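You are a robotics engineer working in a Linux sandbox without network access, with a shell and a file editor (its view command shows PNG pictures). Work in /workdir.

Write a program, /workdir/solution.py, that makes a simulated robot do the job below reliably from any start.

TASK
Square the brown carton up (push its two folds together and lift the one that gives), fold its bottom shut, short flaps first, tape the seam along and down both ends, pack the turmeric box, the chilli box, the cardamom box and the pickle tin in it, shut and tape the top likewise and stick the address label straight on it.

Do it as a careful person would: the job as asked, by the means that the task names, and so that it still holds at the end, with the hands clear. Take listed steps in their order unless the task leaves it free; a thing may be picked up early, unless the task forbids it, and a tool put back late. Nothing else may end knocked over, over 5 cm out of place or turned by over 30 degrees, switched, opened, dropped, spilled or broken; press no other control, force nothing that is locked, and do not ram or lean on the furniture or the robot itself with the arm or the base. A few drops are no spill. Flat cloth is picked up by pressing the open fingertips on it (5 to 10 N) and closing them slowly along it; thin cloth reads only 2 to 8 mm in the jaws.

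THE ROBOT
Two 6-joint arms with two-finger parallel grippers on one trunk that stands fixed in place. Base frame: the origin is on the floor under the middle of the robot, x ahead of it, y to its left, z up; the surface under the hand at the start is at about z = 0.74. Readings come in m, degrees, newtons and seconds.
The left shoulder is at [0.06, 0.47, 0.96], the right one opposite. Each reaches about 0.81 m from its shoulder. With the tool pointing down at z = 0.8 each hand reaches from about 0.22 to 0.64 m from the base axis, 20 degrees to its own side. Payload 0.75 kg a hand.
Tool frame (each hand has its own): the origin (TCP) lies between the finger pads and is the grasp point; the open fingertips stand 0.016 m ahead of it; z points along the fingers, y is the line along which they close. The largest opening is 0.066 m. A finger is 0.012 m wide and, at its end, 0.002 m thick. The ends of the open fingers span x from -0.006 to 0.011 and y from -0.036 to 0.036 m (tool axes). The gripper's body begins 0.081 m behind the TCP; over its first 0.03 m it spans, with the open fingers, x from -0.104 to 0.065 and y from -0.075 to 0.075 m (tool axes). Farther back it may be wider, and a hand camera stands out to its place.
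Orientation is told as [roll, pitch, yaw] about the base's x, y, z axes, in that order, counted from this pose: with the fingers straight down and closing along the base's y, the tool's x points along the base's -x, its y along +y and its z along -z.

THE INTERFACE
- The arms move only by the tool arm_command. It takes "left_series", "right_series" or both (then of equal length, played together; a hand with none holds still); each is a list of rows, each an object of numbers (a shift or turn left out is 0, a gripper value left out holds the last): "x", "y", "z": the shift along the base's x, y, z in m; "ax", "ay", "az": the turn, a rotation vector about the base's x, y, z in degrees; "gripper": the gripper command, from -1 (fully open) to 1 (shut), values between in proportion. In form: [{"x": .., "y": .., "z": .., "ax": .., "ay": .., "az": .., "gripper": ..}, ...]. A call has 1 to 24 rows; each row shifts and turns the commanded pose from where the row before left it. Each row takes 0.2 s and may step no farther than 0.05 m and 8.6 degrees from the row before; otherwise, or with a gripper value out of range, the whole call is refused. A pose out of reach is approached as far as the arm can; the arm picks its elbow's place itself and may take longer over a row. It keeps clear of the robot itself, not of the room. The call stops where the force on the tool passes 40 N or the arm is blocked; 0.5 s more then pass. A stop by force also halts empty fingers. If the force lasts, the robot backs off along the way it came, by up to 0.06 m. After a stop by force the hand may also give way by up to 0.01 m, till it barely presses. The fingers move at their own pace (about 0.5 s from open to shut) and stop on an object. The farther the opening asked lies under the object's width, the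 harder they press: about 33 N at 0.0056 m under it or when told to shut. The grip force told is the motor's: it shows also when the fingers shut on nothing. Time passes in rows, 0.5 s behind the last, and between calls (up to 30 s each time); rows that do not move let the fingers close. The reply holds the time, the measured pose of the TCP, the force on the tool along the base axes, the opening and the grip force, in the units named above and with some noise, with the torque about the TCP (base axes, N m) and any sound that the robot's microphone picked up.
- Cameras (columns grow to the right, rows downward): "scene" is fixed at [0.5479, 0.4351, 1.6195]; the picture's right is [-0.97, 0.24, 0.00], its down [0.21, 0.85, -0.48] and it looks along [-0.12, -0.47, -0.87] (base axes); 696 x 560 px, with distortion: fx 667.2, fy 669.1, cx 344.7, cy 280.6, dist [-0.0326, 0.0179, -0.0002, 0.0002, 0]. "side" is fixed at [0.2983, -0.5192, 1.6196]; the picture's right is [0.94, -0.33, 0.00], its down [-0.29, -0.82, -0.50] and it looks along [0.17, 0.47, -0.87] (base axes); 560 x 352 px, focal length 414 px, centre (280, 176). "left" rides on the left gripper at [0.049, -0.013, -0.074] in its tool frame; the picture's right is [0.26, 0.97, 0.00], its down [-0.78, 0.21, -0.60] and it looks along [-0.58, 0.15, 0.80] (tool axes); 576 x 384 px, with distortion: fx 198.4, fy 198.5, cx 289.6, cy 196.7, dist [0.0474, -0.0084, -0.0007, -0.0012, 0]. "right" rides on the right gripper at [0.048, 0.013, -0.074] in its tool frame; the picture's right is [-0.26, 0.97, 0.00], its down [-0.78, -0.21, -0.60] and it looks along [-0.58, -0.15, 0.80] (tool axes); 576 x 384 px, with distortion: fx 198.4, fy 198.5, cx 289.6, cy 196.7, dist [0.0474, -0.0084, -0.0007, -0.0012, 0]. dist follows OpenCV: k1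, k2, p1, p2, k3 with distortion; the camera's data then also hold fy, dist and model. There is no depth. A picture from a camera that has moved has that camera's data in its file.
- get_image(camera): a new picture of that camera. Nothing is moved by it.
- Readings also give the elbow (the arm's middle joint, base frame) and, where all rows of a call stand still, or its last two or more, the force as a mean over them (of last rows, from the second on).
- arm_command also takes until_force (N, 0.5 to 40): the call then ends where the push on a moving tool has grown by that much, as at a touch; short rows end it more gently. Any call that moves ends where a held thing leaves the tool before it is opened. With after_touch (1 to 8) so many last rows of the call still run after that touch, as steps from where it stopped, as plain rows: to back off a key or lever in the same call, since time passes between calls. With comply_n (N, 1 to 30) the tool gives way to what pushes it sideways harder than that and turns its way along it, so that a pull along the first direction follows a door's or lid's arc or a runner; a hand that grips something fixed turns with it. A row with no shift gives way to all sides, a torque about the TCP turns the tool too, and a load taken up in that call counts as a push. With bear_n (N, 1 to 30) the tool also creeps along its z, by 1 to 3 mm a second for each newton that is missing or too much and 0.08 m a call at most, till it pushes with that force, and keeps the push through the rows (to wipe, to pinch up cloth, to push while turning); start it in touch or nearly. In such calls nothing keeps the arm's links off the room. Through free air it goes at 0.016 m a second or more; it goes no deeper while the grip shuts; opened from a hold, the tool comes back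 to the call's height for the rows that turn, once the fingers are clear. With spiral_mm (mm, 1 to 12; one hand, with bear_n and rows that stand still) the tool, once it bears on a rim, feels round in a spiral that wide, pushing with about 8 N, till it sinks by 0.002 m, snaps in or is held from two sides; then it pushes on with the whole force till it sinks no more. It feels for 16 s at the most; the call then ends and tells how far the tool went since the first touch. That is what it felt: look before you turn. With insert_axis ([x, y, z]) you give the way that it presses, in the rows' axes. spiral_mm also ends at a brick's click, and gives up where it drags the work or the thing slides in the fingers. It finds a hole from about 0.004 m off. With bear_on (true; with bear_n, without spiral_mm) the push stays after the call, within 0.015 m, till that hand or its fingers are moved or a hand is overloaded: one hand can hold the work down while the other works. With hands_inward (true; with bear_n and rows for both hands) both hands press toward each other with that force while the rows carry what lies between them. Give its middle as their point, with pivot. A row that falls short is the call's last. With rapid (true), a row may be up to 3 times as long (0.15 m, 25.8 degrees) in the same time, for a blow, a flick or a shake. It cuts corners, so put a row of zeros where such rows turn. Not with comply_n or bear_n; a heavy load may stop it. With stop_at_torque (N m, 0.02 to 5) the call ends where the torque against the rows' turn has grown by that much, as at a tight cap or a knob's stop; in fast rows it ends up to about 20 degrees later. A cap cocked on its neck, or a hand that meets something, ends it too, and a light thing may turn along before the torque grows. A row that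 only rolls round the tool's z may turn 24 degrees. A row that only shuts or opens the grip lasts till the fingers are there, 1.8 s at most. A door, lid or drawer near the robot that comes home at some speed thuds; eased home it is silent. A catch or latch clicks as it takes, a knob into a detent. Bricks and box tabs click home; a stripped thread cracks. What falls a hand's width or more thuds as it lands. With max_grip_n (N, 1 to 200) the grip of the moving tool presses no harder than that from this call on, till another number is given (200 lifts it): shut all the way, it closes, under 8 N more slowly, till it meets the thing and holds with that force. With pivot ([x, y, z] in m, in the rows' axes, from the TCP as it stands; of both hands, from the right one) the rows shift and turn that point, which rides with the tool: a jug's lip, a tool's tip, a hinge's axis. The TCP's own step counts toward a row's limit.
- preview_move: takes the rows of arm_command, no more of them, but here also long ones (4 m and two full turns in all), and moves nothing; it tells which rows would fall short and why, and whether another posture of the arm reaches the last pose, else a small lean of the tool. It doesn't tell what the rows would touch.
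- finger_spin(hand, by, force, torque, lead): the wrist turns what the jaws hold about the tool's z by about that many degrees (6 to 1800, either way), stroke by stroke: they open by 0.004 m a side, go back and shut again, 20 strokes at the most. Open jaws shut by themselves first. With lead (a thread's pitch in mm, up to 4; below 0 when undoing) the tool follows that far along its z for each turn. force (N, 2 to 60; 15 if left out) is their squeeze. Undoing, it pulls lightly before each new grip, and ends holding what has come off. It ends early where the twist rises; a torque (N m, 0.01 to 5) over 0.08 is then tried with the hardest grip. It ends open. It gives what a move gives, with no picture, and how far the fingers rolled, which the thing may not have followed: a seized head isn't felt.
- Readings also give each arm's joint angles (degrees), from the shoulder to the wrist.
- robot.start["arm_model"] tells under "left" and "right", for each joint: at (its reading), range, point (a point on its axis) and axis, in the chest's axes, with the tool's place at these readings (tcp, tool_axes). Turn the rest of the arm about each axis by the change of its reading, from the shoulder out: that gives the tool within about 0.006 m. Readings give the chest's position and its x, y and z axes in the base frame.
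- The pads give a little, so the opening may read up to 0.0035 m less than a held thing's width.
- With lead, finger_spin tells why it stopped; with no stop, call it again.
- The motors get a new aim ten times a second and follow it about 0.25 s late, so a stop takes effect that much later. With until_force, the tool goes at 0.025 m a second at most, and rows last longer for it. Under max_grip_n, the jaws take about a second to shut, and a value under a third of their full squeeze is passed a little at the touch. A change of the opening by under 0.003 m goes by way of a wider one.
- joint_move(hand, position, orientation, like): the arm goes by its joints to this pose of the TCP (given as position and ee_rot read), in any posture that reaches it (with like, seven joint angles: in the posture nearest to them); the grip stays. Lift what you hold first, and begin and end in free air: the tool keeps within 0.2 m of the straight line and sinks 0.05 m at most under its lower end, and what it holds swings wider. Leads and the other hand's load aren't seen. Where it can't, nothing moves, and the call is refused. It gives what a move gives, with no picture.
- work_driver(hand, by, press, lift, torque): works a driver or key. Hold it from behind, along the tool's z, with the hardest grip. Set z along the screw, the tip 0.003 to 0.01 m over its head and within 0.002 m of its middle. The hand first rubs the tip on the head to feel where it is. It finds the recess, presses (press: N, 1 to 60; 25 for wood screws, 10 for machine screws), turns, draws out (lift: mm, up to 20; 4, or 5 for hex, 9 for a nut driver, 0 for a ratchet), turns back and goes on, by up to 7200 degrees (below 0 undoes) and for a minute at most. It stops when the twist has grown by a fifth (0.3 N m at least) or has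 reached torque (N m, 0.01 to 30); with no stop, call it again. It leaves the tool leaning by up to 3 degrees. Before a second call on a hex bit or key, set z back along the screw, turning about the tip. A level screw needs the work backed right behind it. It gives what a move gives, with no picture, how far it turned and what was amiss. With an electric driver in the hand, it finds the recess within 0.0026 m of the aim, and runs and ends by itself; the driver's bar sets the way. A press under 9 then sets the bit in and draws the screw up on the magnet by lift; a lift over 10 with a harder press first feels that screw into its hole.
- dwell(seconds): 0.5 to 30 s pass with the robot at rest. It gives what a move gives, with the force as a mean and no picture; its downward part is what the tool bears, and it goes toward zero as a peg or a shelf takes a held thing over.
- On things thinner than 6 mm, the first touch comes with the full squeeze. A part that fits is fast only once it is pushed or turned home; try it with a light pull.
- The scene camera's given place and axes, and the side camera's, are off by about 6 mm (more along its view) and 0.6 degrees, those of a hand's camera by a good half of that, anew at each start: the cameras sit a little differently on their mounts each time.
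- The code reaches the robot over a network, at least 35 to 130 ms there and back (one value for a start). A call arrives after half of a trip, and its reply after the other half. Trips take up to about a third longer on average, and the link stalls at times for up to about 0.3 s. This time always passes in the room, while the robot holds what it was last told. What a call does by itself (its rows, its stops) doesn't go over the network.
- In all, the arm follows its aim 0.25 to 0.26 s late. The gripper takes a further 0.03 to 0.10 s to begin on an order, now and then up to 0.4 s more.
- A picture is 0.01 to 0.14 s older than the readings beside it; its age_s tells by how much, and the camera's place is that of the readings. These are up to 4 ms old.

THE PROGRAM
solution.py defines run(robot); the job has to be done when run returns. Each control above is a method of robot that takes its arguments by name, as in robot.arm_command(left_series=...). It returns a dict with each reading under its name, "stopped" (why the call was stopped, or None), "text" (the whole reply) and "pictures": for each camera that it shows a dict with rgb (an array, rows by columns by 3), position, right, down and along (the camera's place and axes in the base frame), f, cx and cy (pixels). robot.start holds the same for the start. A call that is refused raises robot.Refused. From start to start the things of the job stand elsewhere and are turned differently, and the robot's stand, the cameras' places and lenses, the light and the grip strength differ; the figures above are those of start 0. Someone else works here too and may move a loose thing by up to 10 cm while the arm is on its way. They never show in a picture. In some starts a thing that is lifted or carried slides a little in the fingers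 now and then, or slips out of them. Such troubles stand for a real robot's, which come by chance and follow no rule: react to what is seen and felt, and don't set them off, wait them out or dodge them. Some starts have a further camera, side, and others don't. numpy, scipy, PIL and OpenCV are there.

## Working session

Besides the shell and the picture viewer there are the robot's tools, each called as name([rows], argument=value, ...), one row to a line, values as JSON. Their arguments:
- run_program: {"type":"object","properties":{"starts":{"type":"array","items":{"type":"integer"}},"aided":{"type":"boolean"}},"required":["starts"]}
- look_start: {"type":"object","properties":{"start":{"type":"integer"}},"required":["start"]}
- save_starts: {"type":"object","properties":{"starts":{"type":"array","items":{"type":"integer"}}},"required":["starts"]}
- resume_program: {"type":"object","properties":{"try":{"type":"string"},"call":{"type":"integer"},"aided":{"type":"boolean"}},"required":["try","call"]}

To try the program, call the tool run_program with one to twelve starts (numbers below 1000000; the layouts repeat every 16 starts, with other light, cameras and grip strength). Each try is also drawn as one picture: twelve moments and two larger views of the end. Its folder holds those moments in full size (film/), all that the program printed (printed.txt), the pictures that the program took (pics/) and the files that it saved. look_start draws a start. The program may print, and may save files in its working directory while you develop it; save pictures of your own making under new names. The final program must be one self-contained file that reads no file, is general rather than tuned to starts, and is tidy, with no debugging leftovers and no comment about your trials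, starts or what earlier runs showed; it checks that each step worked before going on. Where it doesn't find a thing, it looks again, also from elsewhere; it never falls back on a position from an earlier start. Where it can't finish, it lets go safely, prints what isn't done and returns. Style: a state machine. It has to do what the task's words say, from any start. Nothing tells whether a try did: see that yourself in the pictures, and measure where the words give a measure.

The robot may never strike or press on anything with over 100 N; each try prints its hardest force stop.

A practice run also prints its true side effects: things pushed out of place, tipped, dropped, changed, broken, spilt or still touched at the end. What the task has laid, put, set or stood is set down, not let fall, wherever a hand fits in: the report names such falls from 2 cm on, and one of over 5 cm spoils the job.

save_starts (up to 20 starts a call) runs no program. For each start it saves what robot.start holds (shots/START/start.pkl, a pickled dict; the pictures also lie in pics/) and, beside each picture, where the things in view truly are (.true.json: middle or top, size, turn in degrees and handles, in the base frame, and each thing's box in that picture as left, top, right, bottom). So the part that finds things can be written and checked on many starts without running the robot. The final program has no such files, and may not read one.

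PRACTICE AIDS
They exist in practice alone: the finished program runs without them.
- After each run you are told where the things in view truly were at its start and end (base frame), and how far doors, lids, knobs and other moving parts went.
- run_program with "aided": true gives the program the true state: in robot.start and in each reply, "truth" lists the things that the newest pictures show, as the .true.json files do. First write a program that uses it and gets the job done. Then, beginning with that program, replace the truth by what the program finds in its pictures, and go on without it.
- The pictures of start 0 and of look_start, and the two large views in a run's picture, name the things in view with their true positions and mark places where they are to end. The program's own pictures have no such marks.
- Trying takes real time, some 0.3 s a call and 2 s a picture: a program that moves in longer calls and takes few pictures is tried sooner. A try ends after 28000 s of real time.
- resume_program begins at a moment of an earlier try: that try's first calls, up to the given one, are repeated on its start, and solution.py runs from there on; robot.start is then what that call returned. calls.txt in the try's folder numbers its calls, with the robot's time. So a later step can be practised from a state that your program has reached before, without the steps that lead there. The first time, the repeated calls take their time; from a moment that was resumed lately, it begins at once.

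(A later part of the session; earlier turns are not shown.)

run_program(starts=[0,1,5,10,12,13,14,15], aided=true)

```text
start 0: the program ran to its end; ended at 224 s after 138 calls; force stops 0; side effects: pa carton is still touched; pa carton right is still touched; pa carton back is still touched; picture: runs/051_start0/film.png
truly, at the start (base frame, m): brown carton middle [0.446, -0.085, 0.742], turned -90.0 degrees; turmeric box middle [0.313, 0.108, 0.757], turned -90.0 degrees; brown carton inside top [0.401, -0.085, 0.828], turned -90.0 degrees; chilli box middle [0.371, 0.229, 0.757], turned -142.0 degrees; cardamom box middle [0.453, 0.101, 0.755], turned 70.0 degrees; pickle tin middle [0.473, 0.26, 0.761], turned 174.0 degrees; address label middle [0.566, 0.165, 0.815], turned -90.0 degrees; brown carton left bottom flap middle [0.356, -0.05, 0.749], turned to 0.0 degrees (shut 90.0, open 0.0); brown carton front bottom flap middle [0.352, -0.085, 0.742], turned to 0.0 degrees (shut 90.0, open 0.0); brown carton left wall middle [0.446, -0.05, 0.749], turned to 2.0 degrees (shut 90.0, open 0.0); brown carton back bottom flap middle [0.352, -0.255, 0.752], turned to 0.0 degrees (shut 90.0, open 0.0); brown carton back wall middle [0.446, -0.255, 0.752], turned to 178.0 degrees (shut 90.0, open 0.0); brown carton left top flap middle [0.536, -0.05, 0.749], turned to 0.0 degrees (shut 90.0, open 0.0); brown carton front top flap middle [0.54, -0.085, 0.742], turned to 0.0 degrees (shut 90.0, open 0.0); brown carton back top flap middle [0.54, -0.255, 0.752], turned to 0.0 degrees (shut 90.0, open 0.0); label feeder middle [0.592, 0.165, 0.777], turned -90.0 degrees
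truly, at the end (base frame, m): brown carton middle [0.49, -0.098, 0.914], turned -98.0 degrees; turmeric box middle [0.293, 0.123, 0.757], turned -113.0 degrees; brown carton inside top [0.446, -0.122, 0.997], turned -98.0 degrees; chilli box middle [0.371, 0.229, 0.757], turned -142.0 degrees; cardamom box middle [0.553, 0.324, 0.755], turned 70.0 degrees; pickle tin middle [0.473, 0.26, 0.761], turned 174.0 degrees; address label middle [0.566, 0.165, 0.815], turned -90.0 degrees; brown carton right wall middle [0.467, -0.287, 0.911], turned to 46.0 degrees (shut 90.0, open 0.0); brown carton right bottom flap middle [0.378, -0.276, 0.915], turned to 1.0 degrees (shut 90.0, open 0.0); brown carton left wall middle [0.498, -0.062, 0.995], turned to 46.0 degrees (shut 90.0, open 0.0); brown carton back wall middle [0.475, -0.251, 0.992], turned to 134.0 degrees (shut 90.0, open 0.0); brown carton right top flap middle [0.556, -0.298, 0.907], turned to -0.1 degrees (shut 90.0, open 0.0); brown carton left bottom flap middle [0.409, -0.051, 0.999], turned to -0.3 degrees (shut 90.0, open 0.0); brown carton back bottom flap middle [0.382, -0.239, 0.996], turned to 0.1 degrees (shut 90.0, open 0.0); brown carton left top flap middle [0.587, -0.073, 0.992], turned to 0.1 degrees (shut 90.0, open 0.0); brown carton back top flap middle [0.568, -0.262, 0.988], turned to 0.0 degrees (shut 90.0, open 0.0)
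truly, parts that move: brown carton left bottom flap turns from 90 (shut) to 0 (open) degrees: 0 at the start, -0.3 to 0.8 on the way, -0.3 at the end; brown carton front bottom flap turns from 90 (shut) to 0 (open) degrees: 0 at the start, 0 to 0.1 on the way, 0.1 at the end; brown carton left wall turns from 90 (shut) to 0 (open) degrees: 2 at the start, 2 to 48.8 on the way, 46 at the end; brown carton back bottom flap turns from 90 (shut) to 0 (open) degrees: 0 at the start, 0 to 0.1 on the way, 0.1 at the end; brown carton back wall turns from 90 (shut) to 0 (open) degrees: 178 at the start, 131.2 to 178 on the way, 134 at the end; brown carton left top flap turns from 90 (shut) to 0 (open) degrees: 0 at the start, 0 to 0.3 on the way, 0.1 at the end; brown carton front top flap turns from 90 (shut) to 0 (open) degrees: 0 at the start, 0 to 0.4 on the way, 0.3 at the end; brown carton back top flap turns from 90 (shut) to 0 (open) degrees: 0 at the start, 0 to 0 on the way, 0 at the end
Trouble in square_up: a move was stopped.
Trouble in square_up: a move was stopped.
halted

start 1: the program ran to its end; ended at 252 s after 206 calls; force stops 0; side effects: none; picture: runs/051_start1/film.png
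truly, at the start (base frame, m): brown carton middle [0.46, -0.231, 0.742], turned -92.0 degrees; turmeric box middle [0.382, 0.225, 0.757], turned -31.0 degrees; brown carton inside top [0.415, -0.229, 0.828], turned -92.0 degrees; chilli box middle [0.388, 0.072, 0.757], turned 30.0 degrees; cardamom box middle [0.539, 0.222, 0.755], turned 149.0 degrees; pickle tin middle [0.383, -0.047, 0.761], turned 126.0 degrees; address label middle [0.578, 0.038, 0.815], turned -89.0 degrees; brown carton left bottom flap middle [0.371, -0.192, 0.749], turned to 0.0 degrees (shut 90.0, open 0.0); brown carton front bottom flap middle [0.366, -0.227, 0.742], turned to 0.0 degrees (shut 90.0, open 0.0); brown carton left wall middle [0.461, -0.196, 0.749], turned to 2.0 degrees (shut 90.0, open 0.0); brown carton back bottom flap middle [0.359, -0.397, 0.752], turned to 0.0 degrees (shut 90.0, open 0.0); brown carton back wall middle [0.453, -0.401, 0.752], turned to 178.0 degrees (shut 90.0, open 0.0); brown carton left top flap middle [0.551, -0.199, 0.749], turned to 0.0 degrees (shut 90.0, open 0.0); brown carton front top flap middle [0.554, -0.235, 0.742], turned to 0.0 degrees (shut 90.0, open 0.0); brown carton right bottom flap middle [0.362, -0.432, 0.745], turned to -0.0 degrees (shut 90.0, open 0.0); brown carton right wall middle [0.452, -0.436, 0.745], turned to 2.0 degrees (shut 90.0, open 0.0)
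truly, at the end (base frame, m): brown carton middle [0.338, -0.238, 0.876], turned -63.0 degrees; turmeric box middle [0.382, 0.225, 0.757], turned -31.0 degrees; brown carton inside top [0.415, -0.198, 0.921], turned -63.0 degrees; chilli box middle [0.349, 0.123, 0.757], turned 30.0 degrees; cardamom box middle [0.539, 0.222, 0.755], turned 149.0 degrees; address label middle [0.578, 0.038, 0.815], turned -89.0 degrees; brown carton right wall middle [0.47, -0.304, 0.876], turned to 91.5 degrees (shut 90.0, open 0.0); brown carton left wall middle [0.358, -0.087, 0.876], turned to 91.5 degrees (shut 90.0, open 0.0); brown carton right bottom flap middle [0.469, -0.304, 0.966], turned to -0.0 degrees (shut 90.0, open 0.0); brown carton left bottom flap middle [0.358, -0.087, 0.966], turned to 0.0 degrees (shut 90.0, open 0.0); brown carton right top flap middle [0.469, -0.304, 0.787], turned to -0.0 degrees (shut 90.0, open 0.0); brown carton left top flap middle [0.358, -0.087, 0.787], turned to 0.0 degrees (shut 90.0, open 0.0); brown carton back wall middle [0.49, -0.154, 0.876], turned to 88.5 degrees (shut 90.0, open 0.0); brown carton front bottom flap middle [0.338, -0.238, 0.97], turned to 0.1 degrees (shut 90.0, open 0.0); brown carton back bottom flap middle [0.49, -0.154, 0.97], turned to 0.0 degrees (shut 90.0, open 0.0); brown carton front top flap middle [0.338, -0.237, 0.783], turned to 0.4 degrees (shut 90.0, open 0.0)
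truly, parts that move: brown carton left bottom flap turns from 90 (shut) to 0 (open) degrees: 0 at the start, 0 to 0 on the way, 0 at the end; brown carton front bottom flap turns from 90 (shut) to 0 (open) degrees: 0 at the start, 0 to 0.1 on the way, 0.1 at the end; brown carton left wall turns from 90 (shut) to 0 (open) degrees: 2 at the start, 2 to 135 on the way, 91.5 at the end; brown carton back bottom flap turns from 90 (shut) to 0 (open) degrees: 0 at the start, 0 to 0 on the way, 0 at the end; brown carton back wall turns from 90 (shut) to 0 (open) degrees: 178 at the start, 45 to 178 on the way, 88.5 at the end; brown carton left top flap turns from 90 (shut) to 0 (open) degrees: 0 at the start, 0 to 0 on the way, 0 at the end; brown carton front top flap turns from 90 (shut) to 0 (open) degrees: 0 at the start, 0 to 1.1 on the way, 0.4 at the end; brown carton right bottom flap turns from 90 (shut) to 0 (open) degrees: -0 at the start, -0 to -0 on the way, -0 at the end
halted

start 5: the program ran to its end; ended at 267 s after 210 calls; force stops 0; side effects: none; picture: runs/051_start5/film.png
truly, at the start (base frame, m): brown carton middle [0.531, -0.216, 0.742], turned -98.0 degrees; turmeric box middle [0.413, -0.015, 0.757], turned 93.0 degrees; brown carton inside top [0.487, -0.21, 0.828], turned -98.0 degrees; chilli box middle [0.358, 0.141, 0.757], turned -142.0 degrees; cardamom box middle [0.497, 0.106, 0.755], turned 18.0 degrees; pickle tin middle [0.574, 0.2, 0.761], turned 134.0 degrees; address label middle [0.616, 0.065, 0.815], turned -90.0 degrees; brown carton left bottom flap middle [0.447, -0.169, 0.749], turned to 0.0 degrees (shut 90.0, open 0.0); brown carton front bottom flap middle [0.438, -0.203, 0.742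], turned to 0.0 degrees (shut 90.0, open 0.0); brown carton left wall middle [0.536, -0.181, 0.749], turned to 2.0 degrees (shut 90.0, open 0.0); brown carton back bottom flap middle [0.415, -0.371, 0.752], turned to 0.0 degrees (shut 90.0, open 0.0); brown carton right bottom flap middle [0.414, -0.407, 0.745], turned to -0.0 degrees (shut 90.0, open 0.0); brown carton back wall middle [0.508, -0.384, 0.752], turned to 178.0 degrees (shut 90.0, open 0.0); brown carton left top flap middle [0.625, -0.194, 0.749], turned to 0.0 degrees (shut 90.0, open 0.0); brown carton front top flap middle [0.624, -0.229, 0.742], turned to 0.0 degrees (shut 90.0, open 0.0)
truly, at the end (base frame, m): brown carton middle [0.338, -0.235, 0.876], turned -61.0 degrees; turmeric box middle [0.469, 0.204, 0.757], turned 147.0 degrees; brown carton inside top [0.414, -0.193, 0.921], turned -61.0 degrees; chilli box middle [0.358, 0.141, 0.757], turned -142.0 degrees; cardamom box middle [0.497, 0.106, 0.755], turned 18.0 degrees; pickle tin middle [0.574, 0.2, 0.761], turned 134.0 degrees; address label middle [0.616, 0.065, 0.815], turned -90.0 degrees; brown carton right wall middle [0.473, -0.298, 0.876], turned to 91.1 degrees (shut 90.0, open 0.0); brown carton left wall middle [0.354, -0.085, 0.876], turned to 91.1 degrees (shut 90.0, open 0.0); brown carton right bottom flap middle [0.472, -0.298, 0.966], turned to -0.0 degrees (shut 90.0, open 0.0); brown carton left bottom flap middle [0.354, -0.085, 0.966], turned to 0.0 degrees (shut 90.0, open 0.0); brown carton right top flap middle [0.472, -0.298, 0.787], turned to -0.0 degrees (shut 90.0, open 0.0); brown carton left top flap middle [0.354, -0.085, 0.787], turned to -0.5 degrees (shut 90.0, open 0.0); brown carton back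 wall middle [0.488, -0.148, 0.876], turned to 88.9 degrees (shut 90.0, open 0.0); brown carton front bottom flap middle [0.338, -0.235, 0.97], turned to 0.0 degrees (shut 90.0, open 0.0); brown carton back bottom flap middle [0.488, -0.148, 0.97], turned to 0.0 degrees (shut 90.0, open 0.0)
truly, parts that move: brown carton left bottom flap turns from 90 (shut) to 0 (open) degrees: 0 at the start, 0 to 0 on the way, 0 at the end; brown carton front bottom flap turns from 90 (shut) to 0 (open) degrees: 0 at the start, 0 to 0 on the way, 0 at the end; brown carton left wall turns from 90 (shut) to 0 (open) degrees: 2 at the start, 2 to 135 on the way, 91.1 at the end; brown carton back bottom flap turns from 90 (shut) to 0 (open) degrees: 0 at the start, 0 to 0 on the way, 0 at the end; brown carton right bottom flap turns from 90 (shut) to 0 (open) degrees: -0 at the start, -0 to -0 on the way, -0 at the end; brown carton back wall turns from 90 (shut) to 0 (open) degrees: 178 at the start, 45 to 178 on the way, 88.9 at the end; brown carton left top flap turns from 90 (shut) to 0 (open) degrees: 0 at the start, -0.5 to 0 on the way, -0.5 at the end; brown carton front top flap turns from 90 (shut) to 0 (open) degrees: 0 at the start, 0 to 0.4 on the way, 0.4 at the end
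halted

start 10: the program ran to its end; ended at 190 s after 129 calls; force stops 0; side effects: none; picture: runs/051_start10/film.png
truly, at the start (base frame, m): brown carton middle [0.39, -0.166, 0.742], turned -80.0 degrees; turmeric box middle [0.323, 0.043, 0.757], turned 47.0 degrees; brown carton inside top [0.346, -0.174, 0.828], turned -80.0 degrees; chilli box middle [0.364, 0.286, 0.757], turned 94.0 degrees; cardamom box middle [0.481, 0.057, 0.755], turned -59.0 degrees; pickle tin middle [0.34, 0.173, 0.761], turned -124.0 degrees; address label middle [0.621, 0.108, 0.815], turned -113.0 degrees; brown carton left wall middle [0.384, -0.132, 0.749], turned to 2.0 degrees (shut 90.0, open 0.0); brown carton left bottom flap middle [0.296, -0.148, 0.749], turned to 0.0 degrees (shut 90.0, open 0.0); brown carton front bottom flap middle [0.298, -0.183, 0.742], turned to 0.0 degrees (shut 90.0, open 0.0); brown carton left top flap middle [0.473, -0.116, 0.749], turned to 0.0 degrees (shut 90.0, open 0.0); brown carton front top flap middle [0.483, -0.15, 0.742], turned to 0.0 degrees (shut 90.0, open 0.0); brown carton back wall middle [0.42, -0.334, 0.752], turned to 178.0 degrees (shut 90.0, open 0.0); brown carton back bottom flap middle [0.328, -0.35, 0.752], turned to 0.0 degrees (shut 90.0, open 0.0); brown carton back top flap middle [0.512, -0.317, 0.752], turned to 0.0 degrees (shut 90.0, open 0.0); carton leaflet middle [0.701, -0.217, 0.873], turned -88.0 degrees
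truly, at the end (base frame, m): brown carton middle [0.38, -0.105, 0.876], turned -149.0 degrees; turmeric box middle [0.436, 0.178, 0.757], turned 59.0 degrees; brown carton inside top [0.424, -0.18, 0.921], turned -149.0 degrees; chilli box middle [0.364, 0.286, 0.757], turned 94.0 degrees; cardamom box middle [0.481, 0.057, 0.755], turned -59.0 degrees; pickle tin middle [0.34, 0.173, 0.761], turned -124.0 degrees; address label middle [0.621, 0.108, 0.815], turned -113.0 degrees; brown carton right bottom flap middle [0.328, -0.236, 0.966], turned to -0.0 degrees (shut 90.0, open 0.0); brown carton back bottom flap middle [0.486, -0.242, 0.97], turned to 1.1 degrees (shut 90.0, open 0.0); brown carton right wall middle [0.328, -0.236, 0.876], turned to 97.1 degrees (shut 90.0, open 0.0); brown carton back wall middle [0.486, -0.243, 0.876], turned to 82.9 degrees (shut 90.0, open 0.0); brown carton front bottom flap middle [0.38, -0.106, 0.97], turned to 1.3 degrees (shut 90.0, open 0.0); brown carton right top flap middle [0.328, -0.236, 0.787], turned to 0.0 degrees (shut 90.0, open 0.0); brown carton left bottom flap middle [0.538, -0.112, 0.966], turned to -0.0 degrees (shut 90.0, open 0.0)
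truly, parts that move: brown carton left wall turns from 90 (shut) to 0 (open) degrees: 2 at the start, 2 to 135 on the way, 97.1 at the end; brown carton left bottom flap turns from 90 (shut) to 0 (open) degrees: 0 at the start, 0 to 0 on the way, -0 at the end; brown carton front bottom flap turns from 90 (shut) to 0 (open) degrees: 0 at the start, 0 to 3.3 on the way, 1.3 at the end; brown carton left top flap turns from 90 (shut) to 0 (open) degrees: 0 at the start, 0 to 0 on the way, 0 at the end; brown carton front top flap turns from 90 (shut) to 0 (open) degrees: 0 at the start, 0 to 0.2 on the way, 0 at the end; brown carton back wall turns from 90 (shut) to 0 (open) degrees: 178 at the start, 45 to 178 on the way, 82.9 at the end; brown carton back bottom flap turns from 90 (shut) to 0 (open) degrees: 0 at the start, -1.5 to 1.5 on the way, 1.1 at the end; brown carton back top flap turns from 90 (shut) to 0 (open) degrees: 0 at the start, 0 to 0.5 on the way, 0.5 at the end
Trouble in place_carton: the left arm has no way to the carton.
Trouble in place_carton: the left arm has no way to the carton.
halted

start 12: the program ran to its end; ended at 293 s after 175 calls; force stops 1, the hardest at 42 N; side effects: none; picture: runs/051_start12/film.png
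truly, at the start (base frame, m): brown carton middle [0.446, -0.235, 0.742], turned -90.0 degrees; turmeric box middle [0.336, -0.058, 0.757], turned -23.0 degrees; brown carton inside top [0.401, -0.235, 0.828], turned -90.0 degrees; chilli box middle [0.376, 0.054, 0.757], turned -87.0 degrees; cardamom box middle [0.472, -0.069, 0.755], turned 82.0 degrees; pickle tin middle [0.397, 0.166, 0.761], turned 62.0 degrees; address label middle [0.566, 0.015, 0.815], turned -90.0 degrees; brown carton back wall middle [0.446, -0.405, 0.752], turned to 178.0 degrees (shut 90.0, open 0.0); brown carton back top flap middle [0.54, -0.405, 0.752], turned to 0.0 degrees (shut 90.0, open 0.0); brown carton right wall middle [0.446, -0.44, 0.745], turned to 2.0 degrees (shut 90.0, open 0.0); brown carton back bottom flap middle [0.352, -0.405, 0.752], turned to 0.0 degrees (shut 90.0, open 0.0); brown carton right top flap middle [0.536, -0.44, 0.745], turned to -0.0 degrees (shut 90.0, open 0.0); brown carton right bottom flap middle [0.356, -0.44, 0.745], turned to -0.0 degrees (shut 90.0, open 0.0); brown carton left wall middle [0.446, -0.2, 0.749], turned to 2.0 degrees (shut 90.0, open 0.0); brown carton front top flap middle [0.54, -0.235, 0.742], turned to 0.0 degrees (shut 90.0, open 0.0); brown carton front bottom flap middle [0.352, -0.235, 0.742], turned to 0.0 degrees (shut 90.0, open 0.0)
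truly, at the end (base frame, m): brown carton middle [0.597, -0.499, 0.91], turned 118.0 degrees; turmeric box middle [0.452, 0.096, 0.757], turned 56.0 degrees; chilli box middle [0.293, 0.116, 0.757], turned -57.0 degrees; cardamom box middle [0.566, 0.174, 0.755], turned 82.0 degrees; pickle tin middle [0.397, 0.166, 0.761], turned 62.0 degrees; address label middle [0.566, 0.015, 0.815], turned -90.0 degrees; brown carton front bottom flap middle [0.516, -0.542, 0.931], turned to -0.5 degrees (shut 90.0, open 0.0); brown carton right bottom flap middle [0.426, -0.397, 0.861], turned to -1.3 degrees (shut 90.0, open 0.0); brown carton right wall middle [0.504, -0.357, 0.84], turned to 56.0 degrees (shut 90.0, open 0.0); brown carton back bottom flap middle [0.444, -0.473, 0.79], turned to 1.2 degrees (shut 90.0, open 0.0); brown carton left bottom flap middle [0.54, -0.613, 0.858], turned to 0.3 degrees (shut 90.0, open 0.0)
truly, parts that move: brown carton back wall turns from 90 (shut) to 0 (open) degrees: 178 at the start, 45 to 178 on the way, 124 at the end; brown carton back top flap turns from 90 (shut) to 0 (open) degrees: 0 at the start, 0 to 2.1 on the way, 1.8 at the end; brown carton right wall turns from 90 (shut) to 0 (open) degrees: 2 at the start, 2 to 135 on the way, 56 at the end; brown carton back bottom flap turns from 90 (shut) to 0 (open) degrees: 0 at the start, -0.1 to 3.1 on the way, 1.2 at the end; brown carton right top flap turns from 90 (shut) to 0 (open) degrees: -0 at the start, -0.5 to -0 on the way, -0.5 at the end; brown carton right bottom flap turns from 90 (shut) to 0 (open) degrees: -0 at the start, -1.5 to 1.4 on the way, -1.3 at the end; brown carton left wall turns from 90 (shut) to 0 (open) degrees: 2 at the start, 2 to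 135 on the way, 51.7 at the end; brown carton front top flap turns from 90 (shut) to 0 (open) degrees: 0 at the start, 0 to 2.3 on the way, 1 at the end
Trouble in square_up: a move was stopped.
Trouble in recover: the carton was not found.
halted

start 13: the program ran to its end; ended at 280 s after 161 calls; force stops 0; side effects: pa carton is still touched; pa carton right is still touched; pa carton left is still touched; pa carton back bottom is still touched; picture: runs/051_start13/film.png
truly, at the start (base frame, m): brown carton middle [0.462, -0.131, 0.742], turned -91.0 degrees; turmeric box middle [0.346, 0.12, 0.757], turned 4.0 degrees; brown carton inside top [0.418, -0.13, 0.828], turned -91.0 degrees; chilli box middle [0.375, 0.249, 0.757], turned 23.0 degrees; cardamom box middle [0.474, 0.049, 0.755], turned -159.0 degrees; pickle tin middle [0.547, 0.3, 0.761], turned 117.0 degrees; address label middle [0.582, 0.139, 0.815], turned -82.0 degrees; brown carton left bottom flap middle [0.373, -0.095, 0.749], turned to 0.0 degrees (shut 90.0, open 0.0); brown carton front bottom flap middle [0.368, -0.13, 0.742], turned to 0.0 degrees (shut 90.0, open 0.0); brown carton left wall middle [0.463, -0.096, 0.749], turned to 2.0 degrees (shut 90.0, open 0.0); brown carton back bottom flap middle [0.366, -0.3, 0.752], turned to 0.0 degrees (shut 90.0, open 0.0); brown carton back wall middle [0.46, -0.301, 0.752], turned to 178.0 degrees (shut 90.0, open 0.0); brown carton right bottom flap middle [0.369, -0.335, 0.745], turned to -0.0 degrees (shut 90.0, open 0.0); brown carton left top flap middle [0.553, -0.097, 0.749], turned to 0.0 degrees (shut 90.0, open 0.0); label feeder middle [0.607, 0.143, 0.777], turned -82.0 degrees; brown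 carton front top flap middle [0.556, -0.132, 0.742], turned to 0.0 degrees (shut 90.0, open 0.0)
truly, at the end (base frame, m): brown carton middle [0.51, -0.128, 0.898], turned -101.0 degrees; turmeric box middle [0.346, 0.121, 0.757], turned 5.0 degrees; brown carton inside top [0.488, -0.152, 0.99], turned -101.0 degrees; chilli box middle [0.375, 0.249, 0.757], turned 23.0 degrees; cardamom box middle [0.466, 0.184, 0.755], turned 146.0 degrees; pickle tin middle [0.547, 0.3, 0.761], turned 117.0 degrees; address label middle [0.582, 0.139, 0.815], turned -82.0 degrees; brown carton right bottom flap middle [0.407, -0.308, 0.928], turned to -0.6 degrees (shut 90.0, open 0.0); brown carton right wall middle [0.493, -0.317, 0.903], turned to 47.5 degrees (shut 90.0, open 0.0); brown carton left wall middle [0.537, -0.089, 0.977], turned to 47.5 degrees (shut 90.0, open 0.0); brown carton back bottom flap middle [0.429, -0.269, 1.007], turned to 2.4 degrees (shut 90.0, open 0.0); brown carton left bottom flap middle [0.451, -0.081, 1.002], turned to 0.1 degrees (shut 90.0, open 0.0); brown carton back wall middle [0.52, -0.278, 0.983], turned to 132.5 degrees (shut 90.0, open 0.0); brown carton right top flap middle [0.579, -0.325, 0.879], turned to 0.1 degrees (shut 90.0, open 0.0); brown carton left top flap middle [0.623, -0.098, 0.953], turned to -0.1 degrees (shut 90.0, open 0.0); brown carton front bottom flap middle [0.421, -0.119, 0.924], turned to 0.1 degrees (shut 90.0, open 0.0)
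truly, parts that move: brown carton left bottom flap turns from 90 (shut) to 0 (open) degrees: 0 at the start, 0 to 0.1 on the way, 0.1 at the end; brown carton front bottom flap turns from 90 (shut) to 0 (open) degrees: 0 at the start, 0 to 0.2 on the way, 0.1 at the end; brown carton left wall turns from 90 (shut) to 0 (open) degrees: 2 at the start, 2 to 48.9 on the way, 47.5 at the end; brown carton back bottom flap turns from 90 (shut) to 0 (open) degrees: 0 at the start, 0 to 2.5 on the way, 2.4 at the end; brown carton back wall turns from 90 (shut) to 0 (open) degrees: 178 at the start, 131.1 to 178 on the way, 132.5 at the end; brown carton right bottom flap turns from 90 (shut) to 0 (open) degrees: -0 at the start, -0.6 to 0.5 on the way, -0.6 at the end; brown carton left top flap turns from 90 (shut) to 0 (open) degrees: 0 at the start, -0.1 to 0 on the way, -0.1 at the end; brown carton front top flap turns from 90 (shut) to 0 (open) degrees: 0 at the start, 0 to 0.6 on the way, 0.4 at the end
Trouble in square_up: the carton is not in sight.
Trouble in square_up: a move was stopped.
halted

start 14: the program ran to its end; ended at 310 s after 237 calls; force stops 0; side effects: none; picture: runs/051_start14/film.png
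truly, at the start (base frame, m): brown carton middle [0.449, -0.202, 0.742], turned -75.0 degrees; turmeric box middle [0.373, 0.025, 0.757], turned 98.0 degrees; brown carton inside top [0.406, -0.213, 0.828], turned -75.0 degrees; chilli box middle [0.344, 0.161, 0.757], turned -138.0 degrees; cardamom box middle [0.48, 0.088, 0.755], turned -82.0 degrees; pickle tin middle [0.521, 0.216, 0.761], turned -166.0 degrees; address label middle [0.621, 0.057, 0.815], turned -119.0 degrees; brown carton left bottom flap middle [0.353, -0.191, 0.749], turned to 0.0 degrees (shut 90.0, open 0.0); brown carton left wall middle [0.44, -0.168, 0.749], turned to 2.0 degrees (shut 90.0, open 0.0); brown carton front bottom flap middle [0.359, -0.226, 0.742], turned to 0.0 degrees (shut 90.0, open 0.0); brown carton left top flap middle [0.527, -0.144, 0.749], turned to 0.0 degrees (shut 90.0, open 0.0); brown carton front top flap middle [0.54, -0.177, 0.742], turned to 0.0 degrees (shut 90.0, open 0.0); brown carton back bottom flap middle [0.403, -0.39, 0.752], turned to 0.0 degrees (shut 90.0, open 0.0); brown carton back wall middle [0.494, -0.366, 0.752], turned to 178.0 degrees (shut 90.0, open 0.0); brown carton right bottom flap middle [0.416, -0.423, 0.745], turned to -0.0 degrees (shut 90.0, open 0.0); brown carton right wall middle [0.503, -0.4, 0.745], turned to 2.0 degrees (shut 90.0, open 0.0)
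truly, at the end (base frame, m): brown carton middle [0.333, -0.233, 0.876], turned -62.0 degrees; turmeric box middle [0.397, 0.265, 0.757], turned 148.0 degrees; brown carton inside top [0.41, -0.193, 0.921], turned -62.0 degrees; chilli box middle [0.297, 0.185, 0.757], turned -138.0 degrees; pickle tin middle [0.521, 0.216, 0.761], turned -166.0 degrees; address label middle [0.621, 0.057, 0.815], turned -119.0 degrees; brown carton right wall middle [0.466, -0.299, 0.876], turned to 91.2 degrees (shut 90.0, open 0.0); brown carton left wall middle [0.353, -0.084, 0.876], turned to 91.2 degrees (shut 90.0, open 0.0); brown carton right bottom flap middle [0.466, -0.3, 0.966], turned to -0.0 degrees (shut 90.0, open 0.0); brown carton left bottom flap middle [0.353, -0.084, 0.966], turned to 0.0 degrees (shut 90.0, open 0.0); brown carton right top flap middle [0.466, -0.3, 0.787], turned to -0.3 degrees (shut 90.0, open 0.0); brown carton left top flap middle [0.352, -0.083, 0.787], turned to -1.1 degrees (shut 90.0, open 0.0); brown carton back wall middle [0.485, -0.15, 0.876], turned to 88.8 degrees (shut 90.0, open 0.0); brown carton front bottom flap middle [0.333, -0.233, 0.97], turned to 0.0 degrees (shut 90.0, open 0.0); brown carton back bottom flap middle [0.485, -0.15, 0.97], turned to 0.0 degrees (shut 90.0, open 0.0); brown carton front top flap middle [0.333, -0.233, 0.783], turned to 0.4 degrees (shut 90.0, open 0.0)
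truly, parts that move: brown carton left bottom flap turns from 90 (shut) to 0 (open) degrees: 0 at the start, 0 to 0 on the way, 0 at the end; brown carton left wall turns from 90 (shut) to 0 (open) degrees: 2 at the start, 2 to 135 on the way, 91.2 at the end; brown carton front bottom flap turns from 90 (shut) to 0 (open) degrees: 0 at the start, 0 to 0.1 on the way, 0 at the end; brown carton left top flap turns from 90 (shut) to 0 (open) degrees: 0 at the start, -1.1 to 0 on the way, -1.1 at the end; brown carton front top flap turns from 90 (shut) to 0 (open) degrees: 0 at the start, 0 to 1.4 on the way, 0.4 at the end; brown carton back bottom flap turns from 90 (shut) to 0 (open) degrees: 0 at the start, 0 to 0 on the way, 0 at the end; brown carton back wall turns from 90 (shut) to 0 (open) degrees: 178 at the start, 45 to 178 on the way, 88.8 at the end; brown carton right bottom flap turns from 90 (shut) to 0 (open) degrees: -0 at the start, -0 to -0 on the way, -0 at the end
halted

start 15: the program ran to its end; ended at 261 s after 219 calls; force stops 0; side effects: none; picture: runs/051_start15/film.png
truly, at the start (base frame, m): brown carton middle [0.403, -0.124, 0.742], turned -78.0 degrees; turmeric box middle [0.382, 0.075, 0.757], turned 25.0 degrees; brown carton inside top [0.359, -0.133, 0.828], turned -78.0 degrees; chilli box middle [0.39, 0.241, 0.757], turned -168.0 degrees; cardamom box middle [0.561, 0.114, 0.755], turned 73.0 degrees; pickle tin middle [0.496, 0.277, 0.761], turned -88.0 degrees; address label middle [0.593, 0.254, 0.815], turned -94.0 degrees; brown carton left bottom flap middle [0.308, -0.108, 0.749], turned to 0.0 degrees (shut 90.0, open 0.0); brown carton left wall middle [0.396, -0.09, 0.749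], turned to 2.0 degrees (shut 90.0, open 0.0); brown carton front bottom flap middle [0.311, -0.143, 0.742], turned to 0.0 degrees (shut 90.0, open 0.0); brown carton left top flap middle [0.484, -0.072, 0.749], turned to 0.0 degrees (shut 90.0, open 0.0); brown carton front top flap middle [0.495, -0.106, 0.742], turned to 0.0 degrees (shut 90.0, open 0.0); brown carton back bottom flap middle [0.345, -0.31, 0.752], turned to 0.0 degrees (shut 90.0, open 0.0); brown carton back wall middle [0.437, -0.291, 0.752], turned to 178.0 degrees (shut 90.0, open 0.0); brown carton back top flap middle [0.529, -0.272, 0.752], turned to 0.0 degrees (shut 90.0, open 0.0)
truly, at the end (base frame, m): brown carton middle [0.339, -0.237, 0.876], turned -63.0 degrees; turmeric box middle [0.445, 0.147, 0.757], turned -40.0 degrees; brown carton inside top [0.417, -0.198, 0.921], turned -63.0 degrees; chilli box middle [0.39, 0.241, 0.757], turned -168.0 degrees; cardamom box middle [0.561, 0.114, 0.755], turned 73.0 degrees; pickle tin middle [0.496, 0.277, 0.761], turned -88.0 degrees; address label middle [0.593, 0.254, 0.815], turned -94.0 degrees; brown carton front bottom flap middle [0.339, -0.237, 0.97], turned to 0.1 degrees (shut 90.0, open 0.0); brown carton right bottom flap middle [0.469, -0.302, 0.966], turned to -0.0 degrees (shut 90.0, open 0.0); brown carton right wall middle [0.469, -0.302, 0.876], turned to 93.7 degrees (shut 90.0, open 0.0); brown carton back bottom flap middle [0.489, -0.15, 0.97], turned to 0.0 degrees (shut 90.0, open 0.0); brown carton left bottom flap middle [0.36, -0.084, 0.966], turned to 0.0 degrees (shut 90.0, open 0.0); brown carton right top flap middle [0.469, -0.302, 0.787], turned to -0.0 degrees (shut 90.0, open 0.0); brown carton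 front top flap middle [0.34, -0.237, 0.783], turned to 0.5 degrees (shut 90.0, open 0.0)
truly, parts that move: brown carton left bottom flap turns from 90 (shut) to 0 (open) degrees: 0 at the start, 0 to 0 on the way, 0 at the end; brown carton left wall turns from 90 (shut) to 0 (open) degrees: 2 at the start, 2 to 135 on the way, 93.7 at the end; brown carton front bottom flap turns from 90 (shut) to 0 (open) degrees: 0 at the start, 0 to 0.1 on the way, 0.1 at the end; brown carton left top flap turns from 90 (shut) to 0 (open) degrees: 0 at the start, 0 to 0 on the way, 0 at the end; brown carton front top flap turns from 90 (shut) to 0 (open) degrees: 0 at the start, 0 to 0.9 on the way, 0.5 at the end; brown carton back bottom flap turns from 90 (shut) to 0 (open) degrees: 0 at the start, 0 to 0 on the way, 0 at the end; brown carton back wall turns from 90 (shut) to 0 (open) degrees: 178 at the start, 45 to 178 on the way, 86.3 at the end; brown carton back top flap turns from 90 (shut) to 0 (open) degrees: 0 at the start, 0 to 1.1 on the way, 1.1 at the end
Not done: shut and tape the bottom; pack the goods; shut and tape the top; stick the label on straight.
```

```bash
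cd /workdir && for s in 0 12 10; do echo "#### $s"; awk '/== square_up/{c++} c==1' runs/051_start$s/log.txt | cut -c1-215 | grep -v "see.*\(box\|tin\|feeder\|gun\)" | head -26; done
```

```text
#### 0
== square_up call 67 t 109.0 cpu 12
   a 70 open_flat:1378 l (425 51 781) e(-2 0 1) [43 43 78 20 51 -53] 6.1s
   a 73 open_flat:1378 r (427 -391 778) e(-1 0 -1) [2 24 116 29 47 -111] 4.4s
  see 77 carton moved 0.2 Flat (437 -205) yaw 0.1 sup 0.73 n 463 doubt (2 3) cpu 0.9  | true (428 -85 742) y-90.0 t0
   m 78 open_flat:1379 | l (427 43 742) e(0 4 1) F[-7 10 4] w50.1 q5=48 | r (427 -391 743) e(0 0 -1) F[-6 1 3] w50.2 q5=42
   m 79 open_flat:1380 | r (435 -374 743) e(7 -21 -3) F[-4 -12 -2] w50.2 q5=40
   m 80 open_flat:1382 | l (440 54 748) e(13 23 -9) F[2 11 2] w49.8 q5=40 | r (437 -361 794) e(9 -28 -1) F[-2 -15 -3] w49.8 q5=45
   m 81 open_flat:1384 | l (437 51 748) e(10 21 -10) F[0 10 2] w49.8 q5=43 | r (437 -346 816) e(10 -20 2) F[8 -10 0] w49.8 q5=49
   m 82 open_flat:1393 | l (426 45 758) e(-1 5 -1) F[5 -1 -7] w50.0 q5=43 | r (432 -206 888) e(5 -3 -5) F[-3 -2 2] w50.0 q5=67
  !! arm_command 83 140.2 stopped in row 19 (left hand): the arm was blocked (hand on something outside); the commanded pose is now the measured one | 
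   m 83 stand_up:1400 | l (494 20 961) e(0 0 0) F[2 0 2] w50.1 q5=60 | r (454 -239 879) e(0 0 0) F[1 -1 -3] w50.0 q5=81
  XX Trouble('a move was stopped') ['square_up:1772', 'stand_up:1400', 'move:415']
== recover call 83 t 140.2 cpu 14
   m 84 let_go:1858 | r (454 -240 880) e(1 -1 1) F[0 -1 -1] w66.0 q5=81
  heard 85 thud
   m 85 let_go:1860 | r (444 -305 895) e(-2 3 7) F[8 0 -7] w66.1 q5=87
   m 86 let_go:1858 | l (494 21 961) e(0 1 -1) F[-3 2 3] w65.8 q5=60
   m 87 let_go:1860 | l (480 89 948) e(-2 1 -17) F[7 -4 -5] w65.8 q5=67
  see 93 carton moved 94.5 Flat (490 -159) yaw -6.8 sup 0.63 n 242 doubt (4 5) cpu 0.8  | true (493 -40 742) y-97.0 t0 lw=7
== make_room call 93 t 156.1 cpu 16
  squaring_site 93 ('Flat (450 -199) yaw 1.2', ['turmeric box']) cpu 0.4
   a 95 lift_good:1206 l (326 105 820) e(2 -1 1) [52 28 94 3 60 146] 7.1s
   m 99 lift_good:1210 | l (322 108 782) e(-2 2 -2) F[0 0 3] w65.8 q5=55
   m 101 lift_good:1212 | l (322 108 750) e(-2 2 1) F[0 0 2] w65.8 q5=50
   m 102 lift_good:1213 | l (322 107 750) e(-2 1 1) F[1 -1 4] w49.5 q5=50
   m 103 lift_good:1219 | l (324 105 817) e(0 -1 3) F[0 1 -6] w49.5 q5=60
#### 12
== square_up call 109 t 167.9 cpu 16
   a 111 open_flat:1378 l (373 -56 776) e(0 0 -1) [56 55 55 12 57 -45] 6.7s
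   a 113 open_flat:1378 r (344 -496 777) e(0 1 0) [-20 16 132 29 42 -133] 4.6s
  see 117 carton moved 0.9 Flat (366 -313) yaw -3.7 sup 0.71 n 398 doubt (3 4) cpu 0.9  | true (379 -192 742) y-94.0 t0
   m 118 open_flat:1379 | l (377 -64 741) e(6 5 2) F[-8 15 6] w50.1 q5=54 | r (340 -498 742) e(-4 0 1) F[-6 2 10] w49.5 q5=36
   m 119 open_flat:1380 | r (349 -478 745) e(3 -18 2) F[5 -14 -5] w49.8 q5=33
   m 120 open_flat:1382 | l (390 -56 743) e(19 21 -10) F[2 10 2] w49.8 q5=32 | r (350 -460 795) e(3 -20 4) F[-3 -13 -3] w49.8 q5=37
   m 121 open_flat:1384 | l (391 -57 744) e(20 21 -11) F[2 10 3] w50.0 q5=34 | r (354 -452 816) e(7 -18 5) F[-2 -11 0] w49.8 q5=44
   m 122 open_flat:1393 | l (379 -60 750) e(7 9 -7) F[4 -3 -8] w50.0 q5=34 | r (358 -316 889) e(2 -5 -1) F[1 -3 4] w49.8 q5=70
   m 123 stand_up:1400 | l (378 -141 939) e(11 -1 -3) F[0 2 -6] w50.0 q5=47 | r (359 -313 889) e(3 -3 -1) F[-5 0 3] w49.8 q5=85
   m 124 stand_up:1407 | l (382 -143 938) e(16 3 -2) F[-7 15 3] w49.7 q5=46 | r (361 -312 892) e(5 -8 1) F[4 -7 -9] w49.8 q5=85
   m 125 stand_up:1409 | l (455 -101 962) e(11 0 -5) F[-9 9 2] w50.2 q5=54 | r (396 -264 965) e(0 -4 -2) F[-1 -2 -4] w50.0 q5=91
   m 126 stand_up:1410 | l (386 -111 965) e(5 -4 -2) F[8 -8 -5] w49.9 q5=52 | r (462 -258 960) e(3 -5 -7) F[-8 -2 2] w49.9 q5=91
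  !! arm_command 127 210.3 stopped in row 6 (right hand): the force on the tool passed its limit at 42 N (the readings are from after the stop); the commanded pose is now the me | 
   m 127 stand_up:1411 | l (385 -109 904) e(0 0 0) F[4 -5 -4] w49.9 q5=55 | r (467 -257 949) e(0 0 0) F[6 -1 0] w45.6 q5=94
  XX Trouble('a move was stopped') ['square_up:1772', 'stand_up:1411', 'move:415']
== recover call 127 t 210.3 cpu 17
   m 128 let_go:1858 | r (467 -257 958) e(0 0 9) F[3 -2 7] w64.3 q5=95
   m 129 let_go:1860 | r (472 -328 948) e(-2 -1 2) F[-8 2 2] w65.8 q5=100
   m 130 let_go:1858 | l (385 -109 905) e(0 0 1) F[3 -4 -5] w65.8 q5=55
   m 131 let_go:1860 | l (391 -39 927) e(2 1 19) F[7 -6 -4] w65.8 q5=62
  see 137 carton NOT SURE Flat (483 -99) yaw -48.5 sup 0.13 n 55 doubt (10 9) cpu 0.9  | true (423 -103 876) y-140.0 t90 lw=98
  XX Trouble('the carton was not found') ['recover:1869', 'look_round:1162']
== recover call 175 t 292.7 cpu 30
== END call 175 t 292.7
#### 10
== square_up call 93 t 128.1 cpu 14
   a 96 open_flat:1378 l (368 -32 783) e(-1 -1 2) [57 48 68 8 49 -42] 6.3s
   a 99 open_flat:1378 r (377 -473 780) e(-1 0 -2) [-15 19 126 32 46 -128] 4.9s
  see 103 carton moved 0.4 Flat (384 -287) yaw 1.2 sup 0.70 n 386 doubt (3 4) cpu 0.9  | true (381 -167 742) y-89.0 t0
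   m 104 open_flat:1379 | l (367 -43 745) e(-2 0 1) F[-6 10 2] w50.1 q5=45 | r (376 -473 744) e(-2 0 -2) F[0 0 5] w50.0 q5=40
   m 105 open_flat:1380 | r (380 -457 748) e(3 -22 0) F[2 -15 -4] w50.0 q5=37
   m 106 open_flat:1382 | l (382 -32 747) e(13 19 -12) F[1 11 3] w50.0 q5=27 | r (383 -440 798) e(6 -25 1) F[-1 -16 -2] w50.0 q5=41
   m 107 open_flat:1384 | l (382 -32 747) e(13 20 -12) F[1 11 2] w50.0 q5=30 | r (384 -430 819) e(8 -21 2) F[-1 -12 0] w49.9 q5=47
   m 108 open_flat:1393 | l (371 -36 757) e(2 7 -5) F[4 -2 -8] w50.0 q5=30 | r (376 -289 890) e(2 -4 -4) F[1 -2 4] w50.2 q5=72
   m 109 stand_up:1400 | l (376 -117 945) e(6 -2 -2) F[0 2 -6] w50.0 q5=45 | r (376 -287 890) e(2 -2 -4) F[-4 0 3] w50.2 q5=87
   m 110 stand_up:1407 | l (383 -117 944) e(13 3 -1) F[-6 16 5] w50.0 q5=44 | r (380 -288 892) e(6 -9 -4) F[5 -8 -8] w50.2 q5=86
   m 111 stand_up:1409 | l (449 -105 972) e(4 -4 0) F[-4 6 3] w50.2 q5=52 | r (396 -262 967) e(0 -3 -4) F[2 -1 -5] w50.2 q5=92
   m 112 stand_up:1410 | l (384 -111 969) e(3 -4 -3) F[8 -8 -5] w50.2 q5=51 | r (463 -259 963) e(4 -5 -9) F[-8 -2 3] w50.2 q5=92
   m 113 stand_up:1411 | l (380 -111 891) e(-1 -4 2) F[-5 10 5] w50.5 q5=55 | r (463 -258 882) e(4 -5 -7) F[-5 -3 5] w50.5 q5=91
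   m 114 stand_up:1413 | l (349 -52 892) e(-1 -4 4) F[6 -7 -6] w50.0 q5=62 | r (491 -313 881) e(1 0 -8) F[-8 2 4] w50.1 q5=96
   m 115 stand_up:1414 | l (354 -22 894) e(2 -4 5) F[4 -6 -6] w50.0 q5=65 | r (495 -344 881) e(2 -2 -8) F[-7 1 3] w50.1 q5=98
  see 119 carton moved 130.8 Carton (432 -175) yaw -58.9 corner 96.8 flaps [0 1 1 1] sup 0.73 n 446 doubt (3 4) cpu 1.2  | true (380 -105 876) y-149.0 t90 lw=97
== place_carton call 119 t 173.9 cpu 17
  XX Trouble('the left arm has no way to the carton') ['place_carton:1780', 'shift_carton:1429', 'reach_both:1181', 'reach:1168', 'approach:514']
== recover call 119 t 173.9 cpu 17
   m 120 let_go:1858 | r (494 -344 881) e(1 -2 -8) F[-1 1 0] w65.9 q5=99
   m 121 let_go:1860 | r (500 -413 880) e(1 0 -9) F[-8 3 4] w65.9 q5=105
   m 122 let_go:1858 | l (352 -21 894) e(0 -3 6) F[3 -4 -6] w66.1 q5=65
   m 123 let_go:1860 | l (358 47 897) e(0 -5 9) F[5 -4 -6] w66.1 q5=72
  see 129 carton moved 0.6 Carton (433 -175) yaw -58.7 corner 96.6 flaps [0 1 0 1] sup 0.85 n 426 doubt (4 4) cpu 0.1  | true (380 -105 876) y-149.0 t90 lw=97
== place_carton call 129 t 189.8 cpu 18
```

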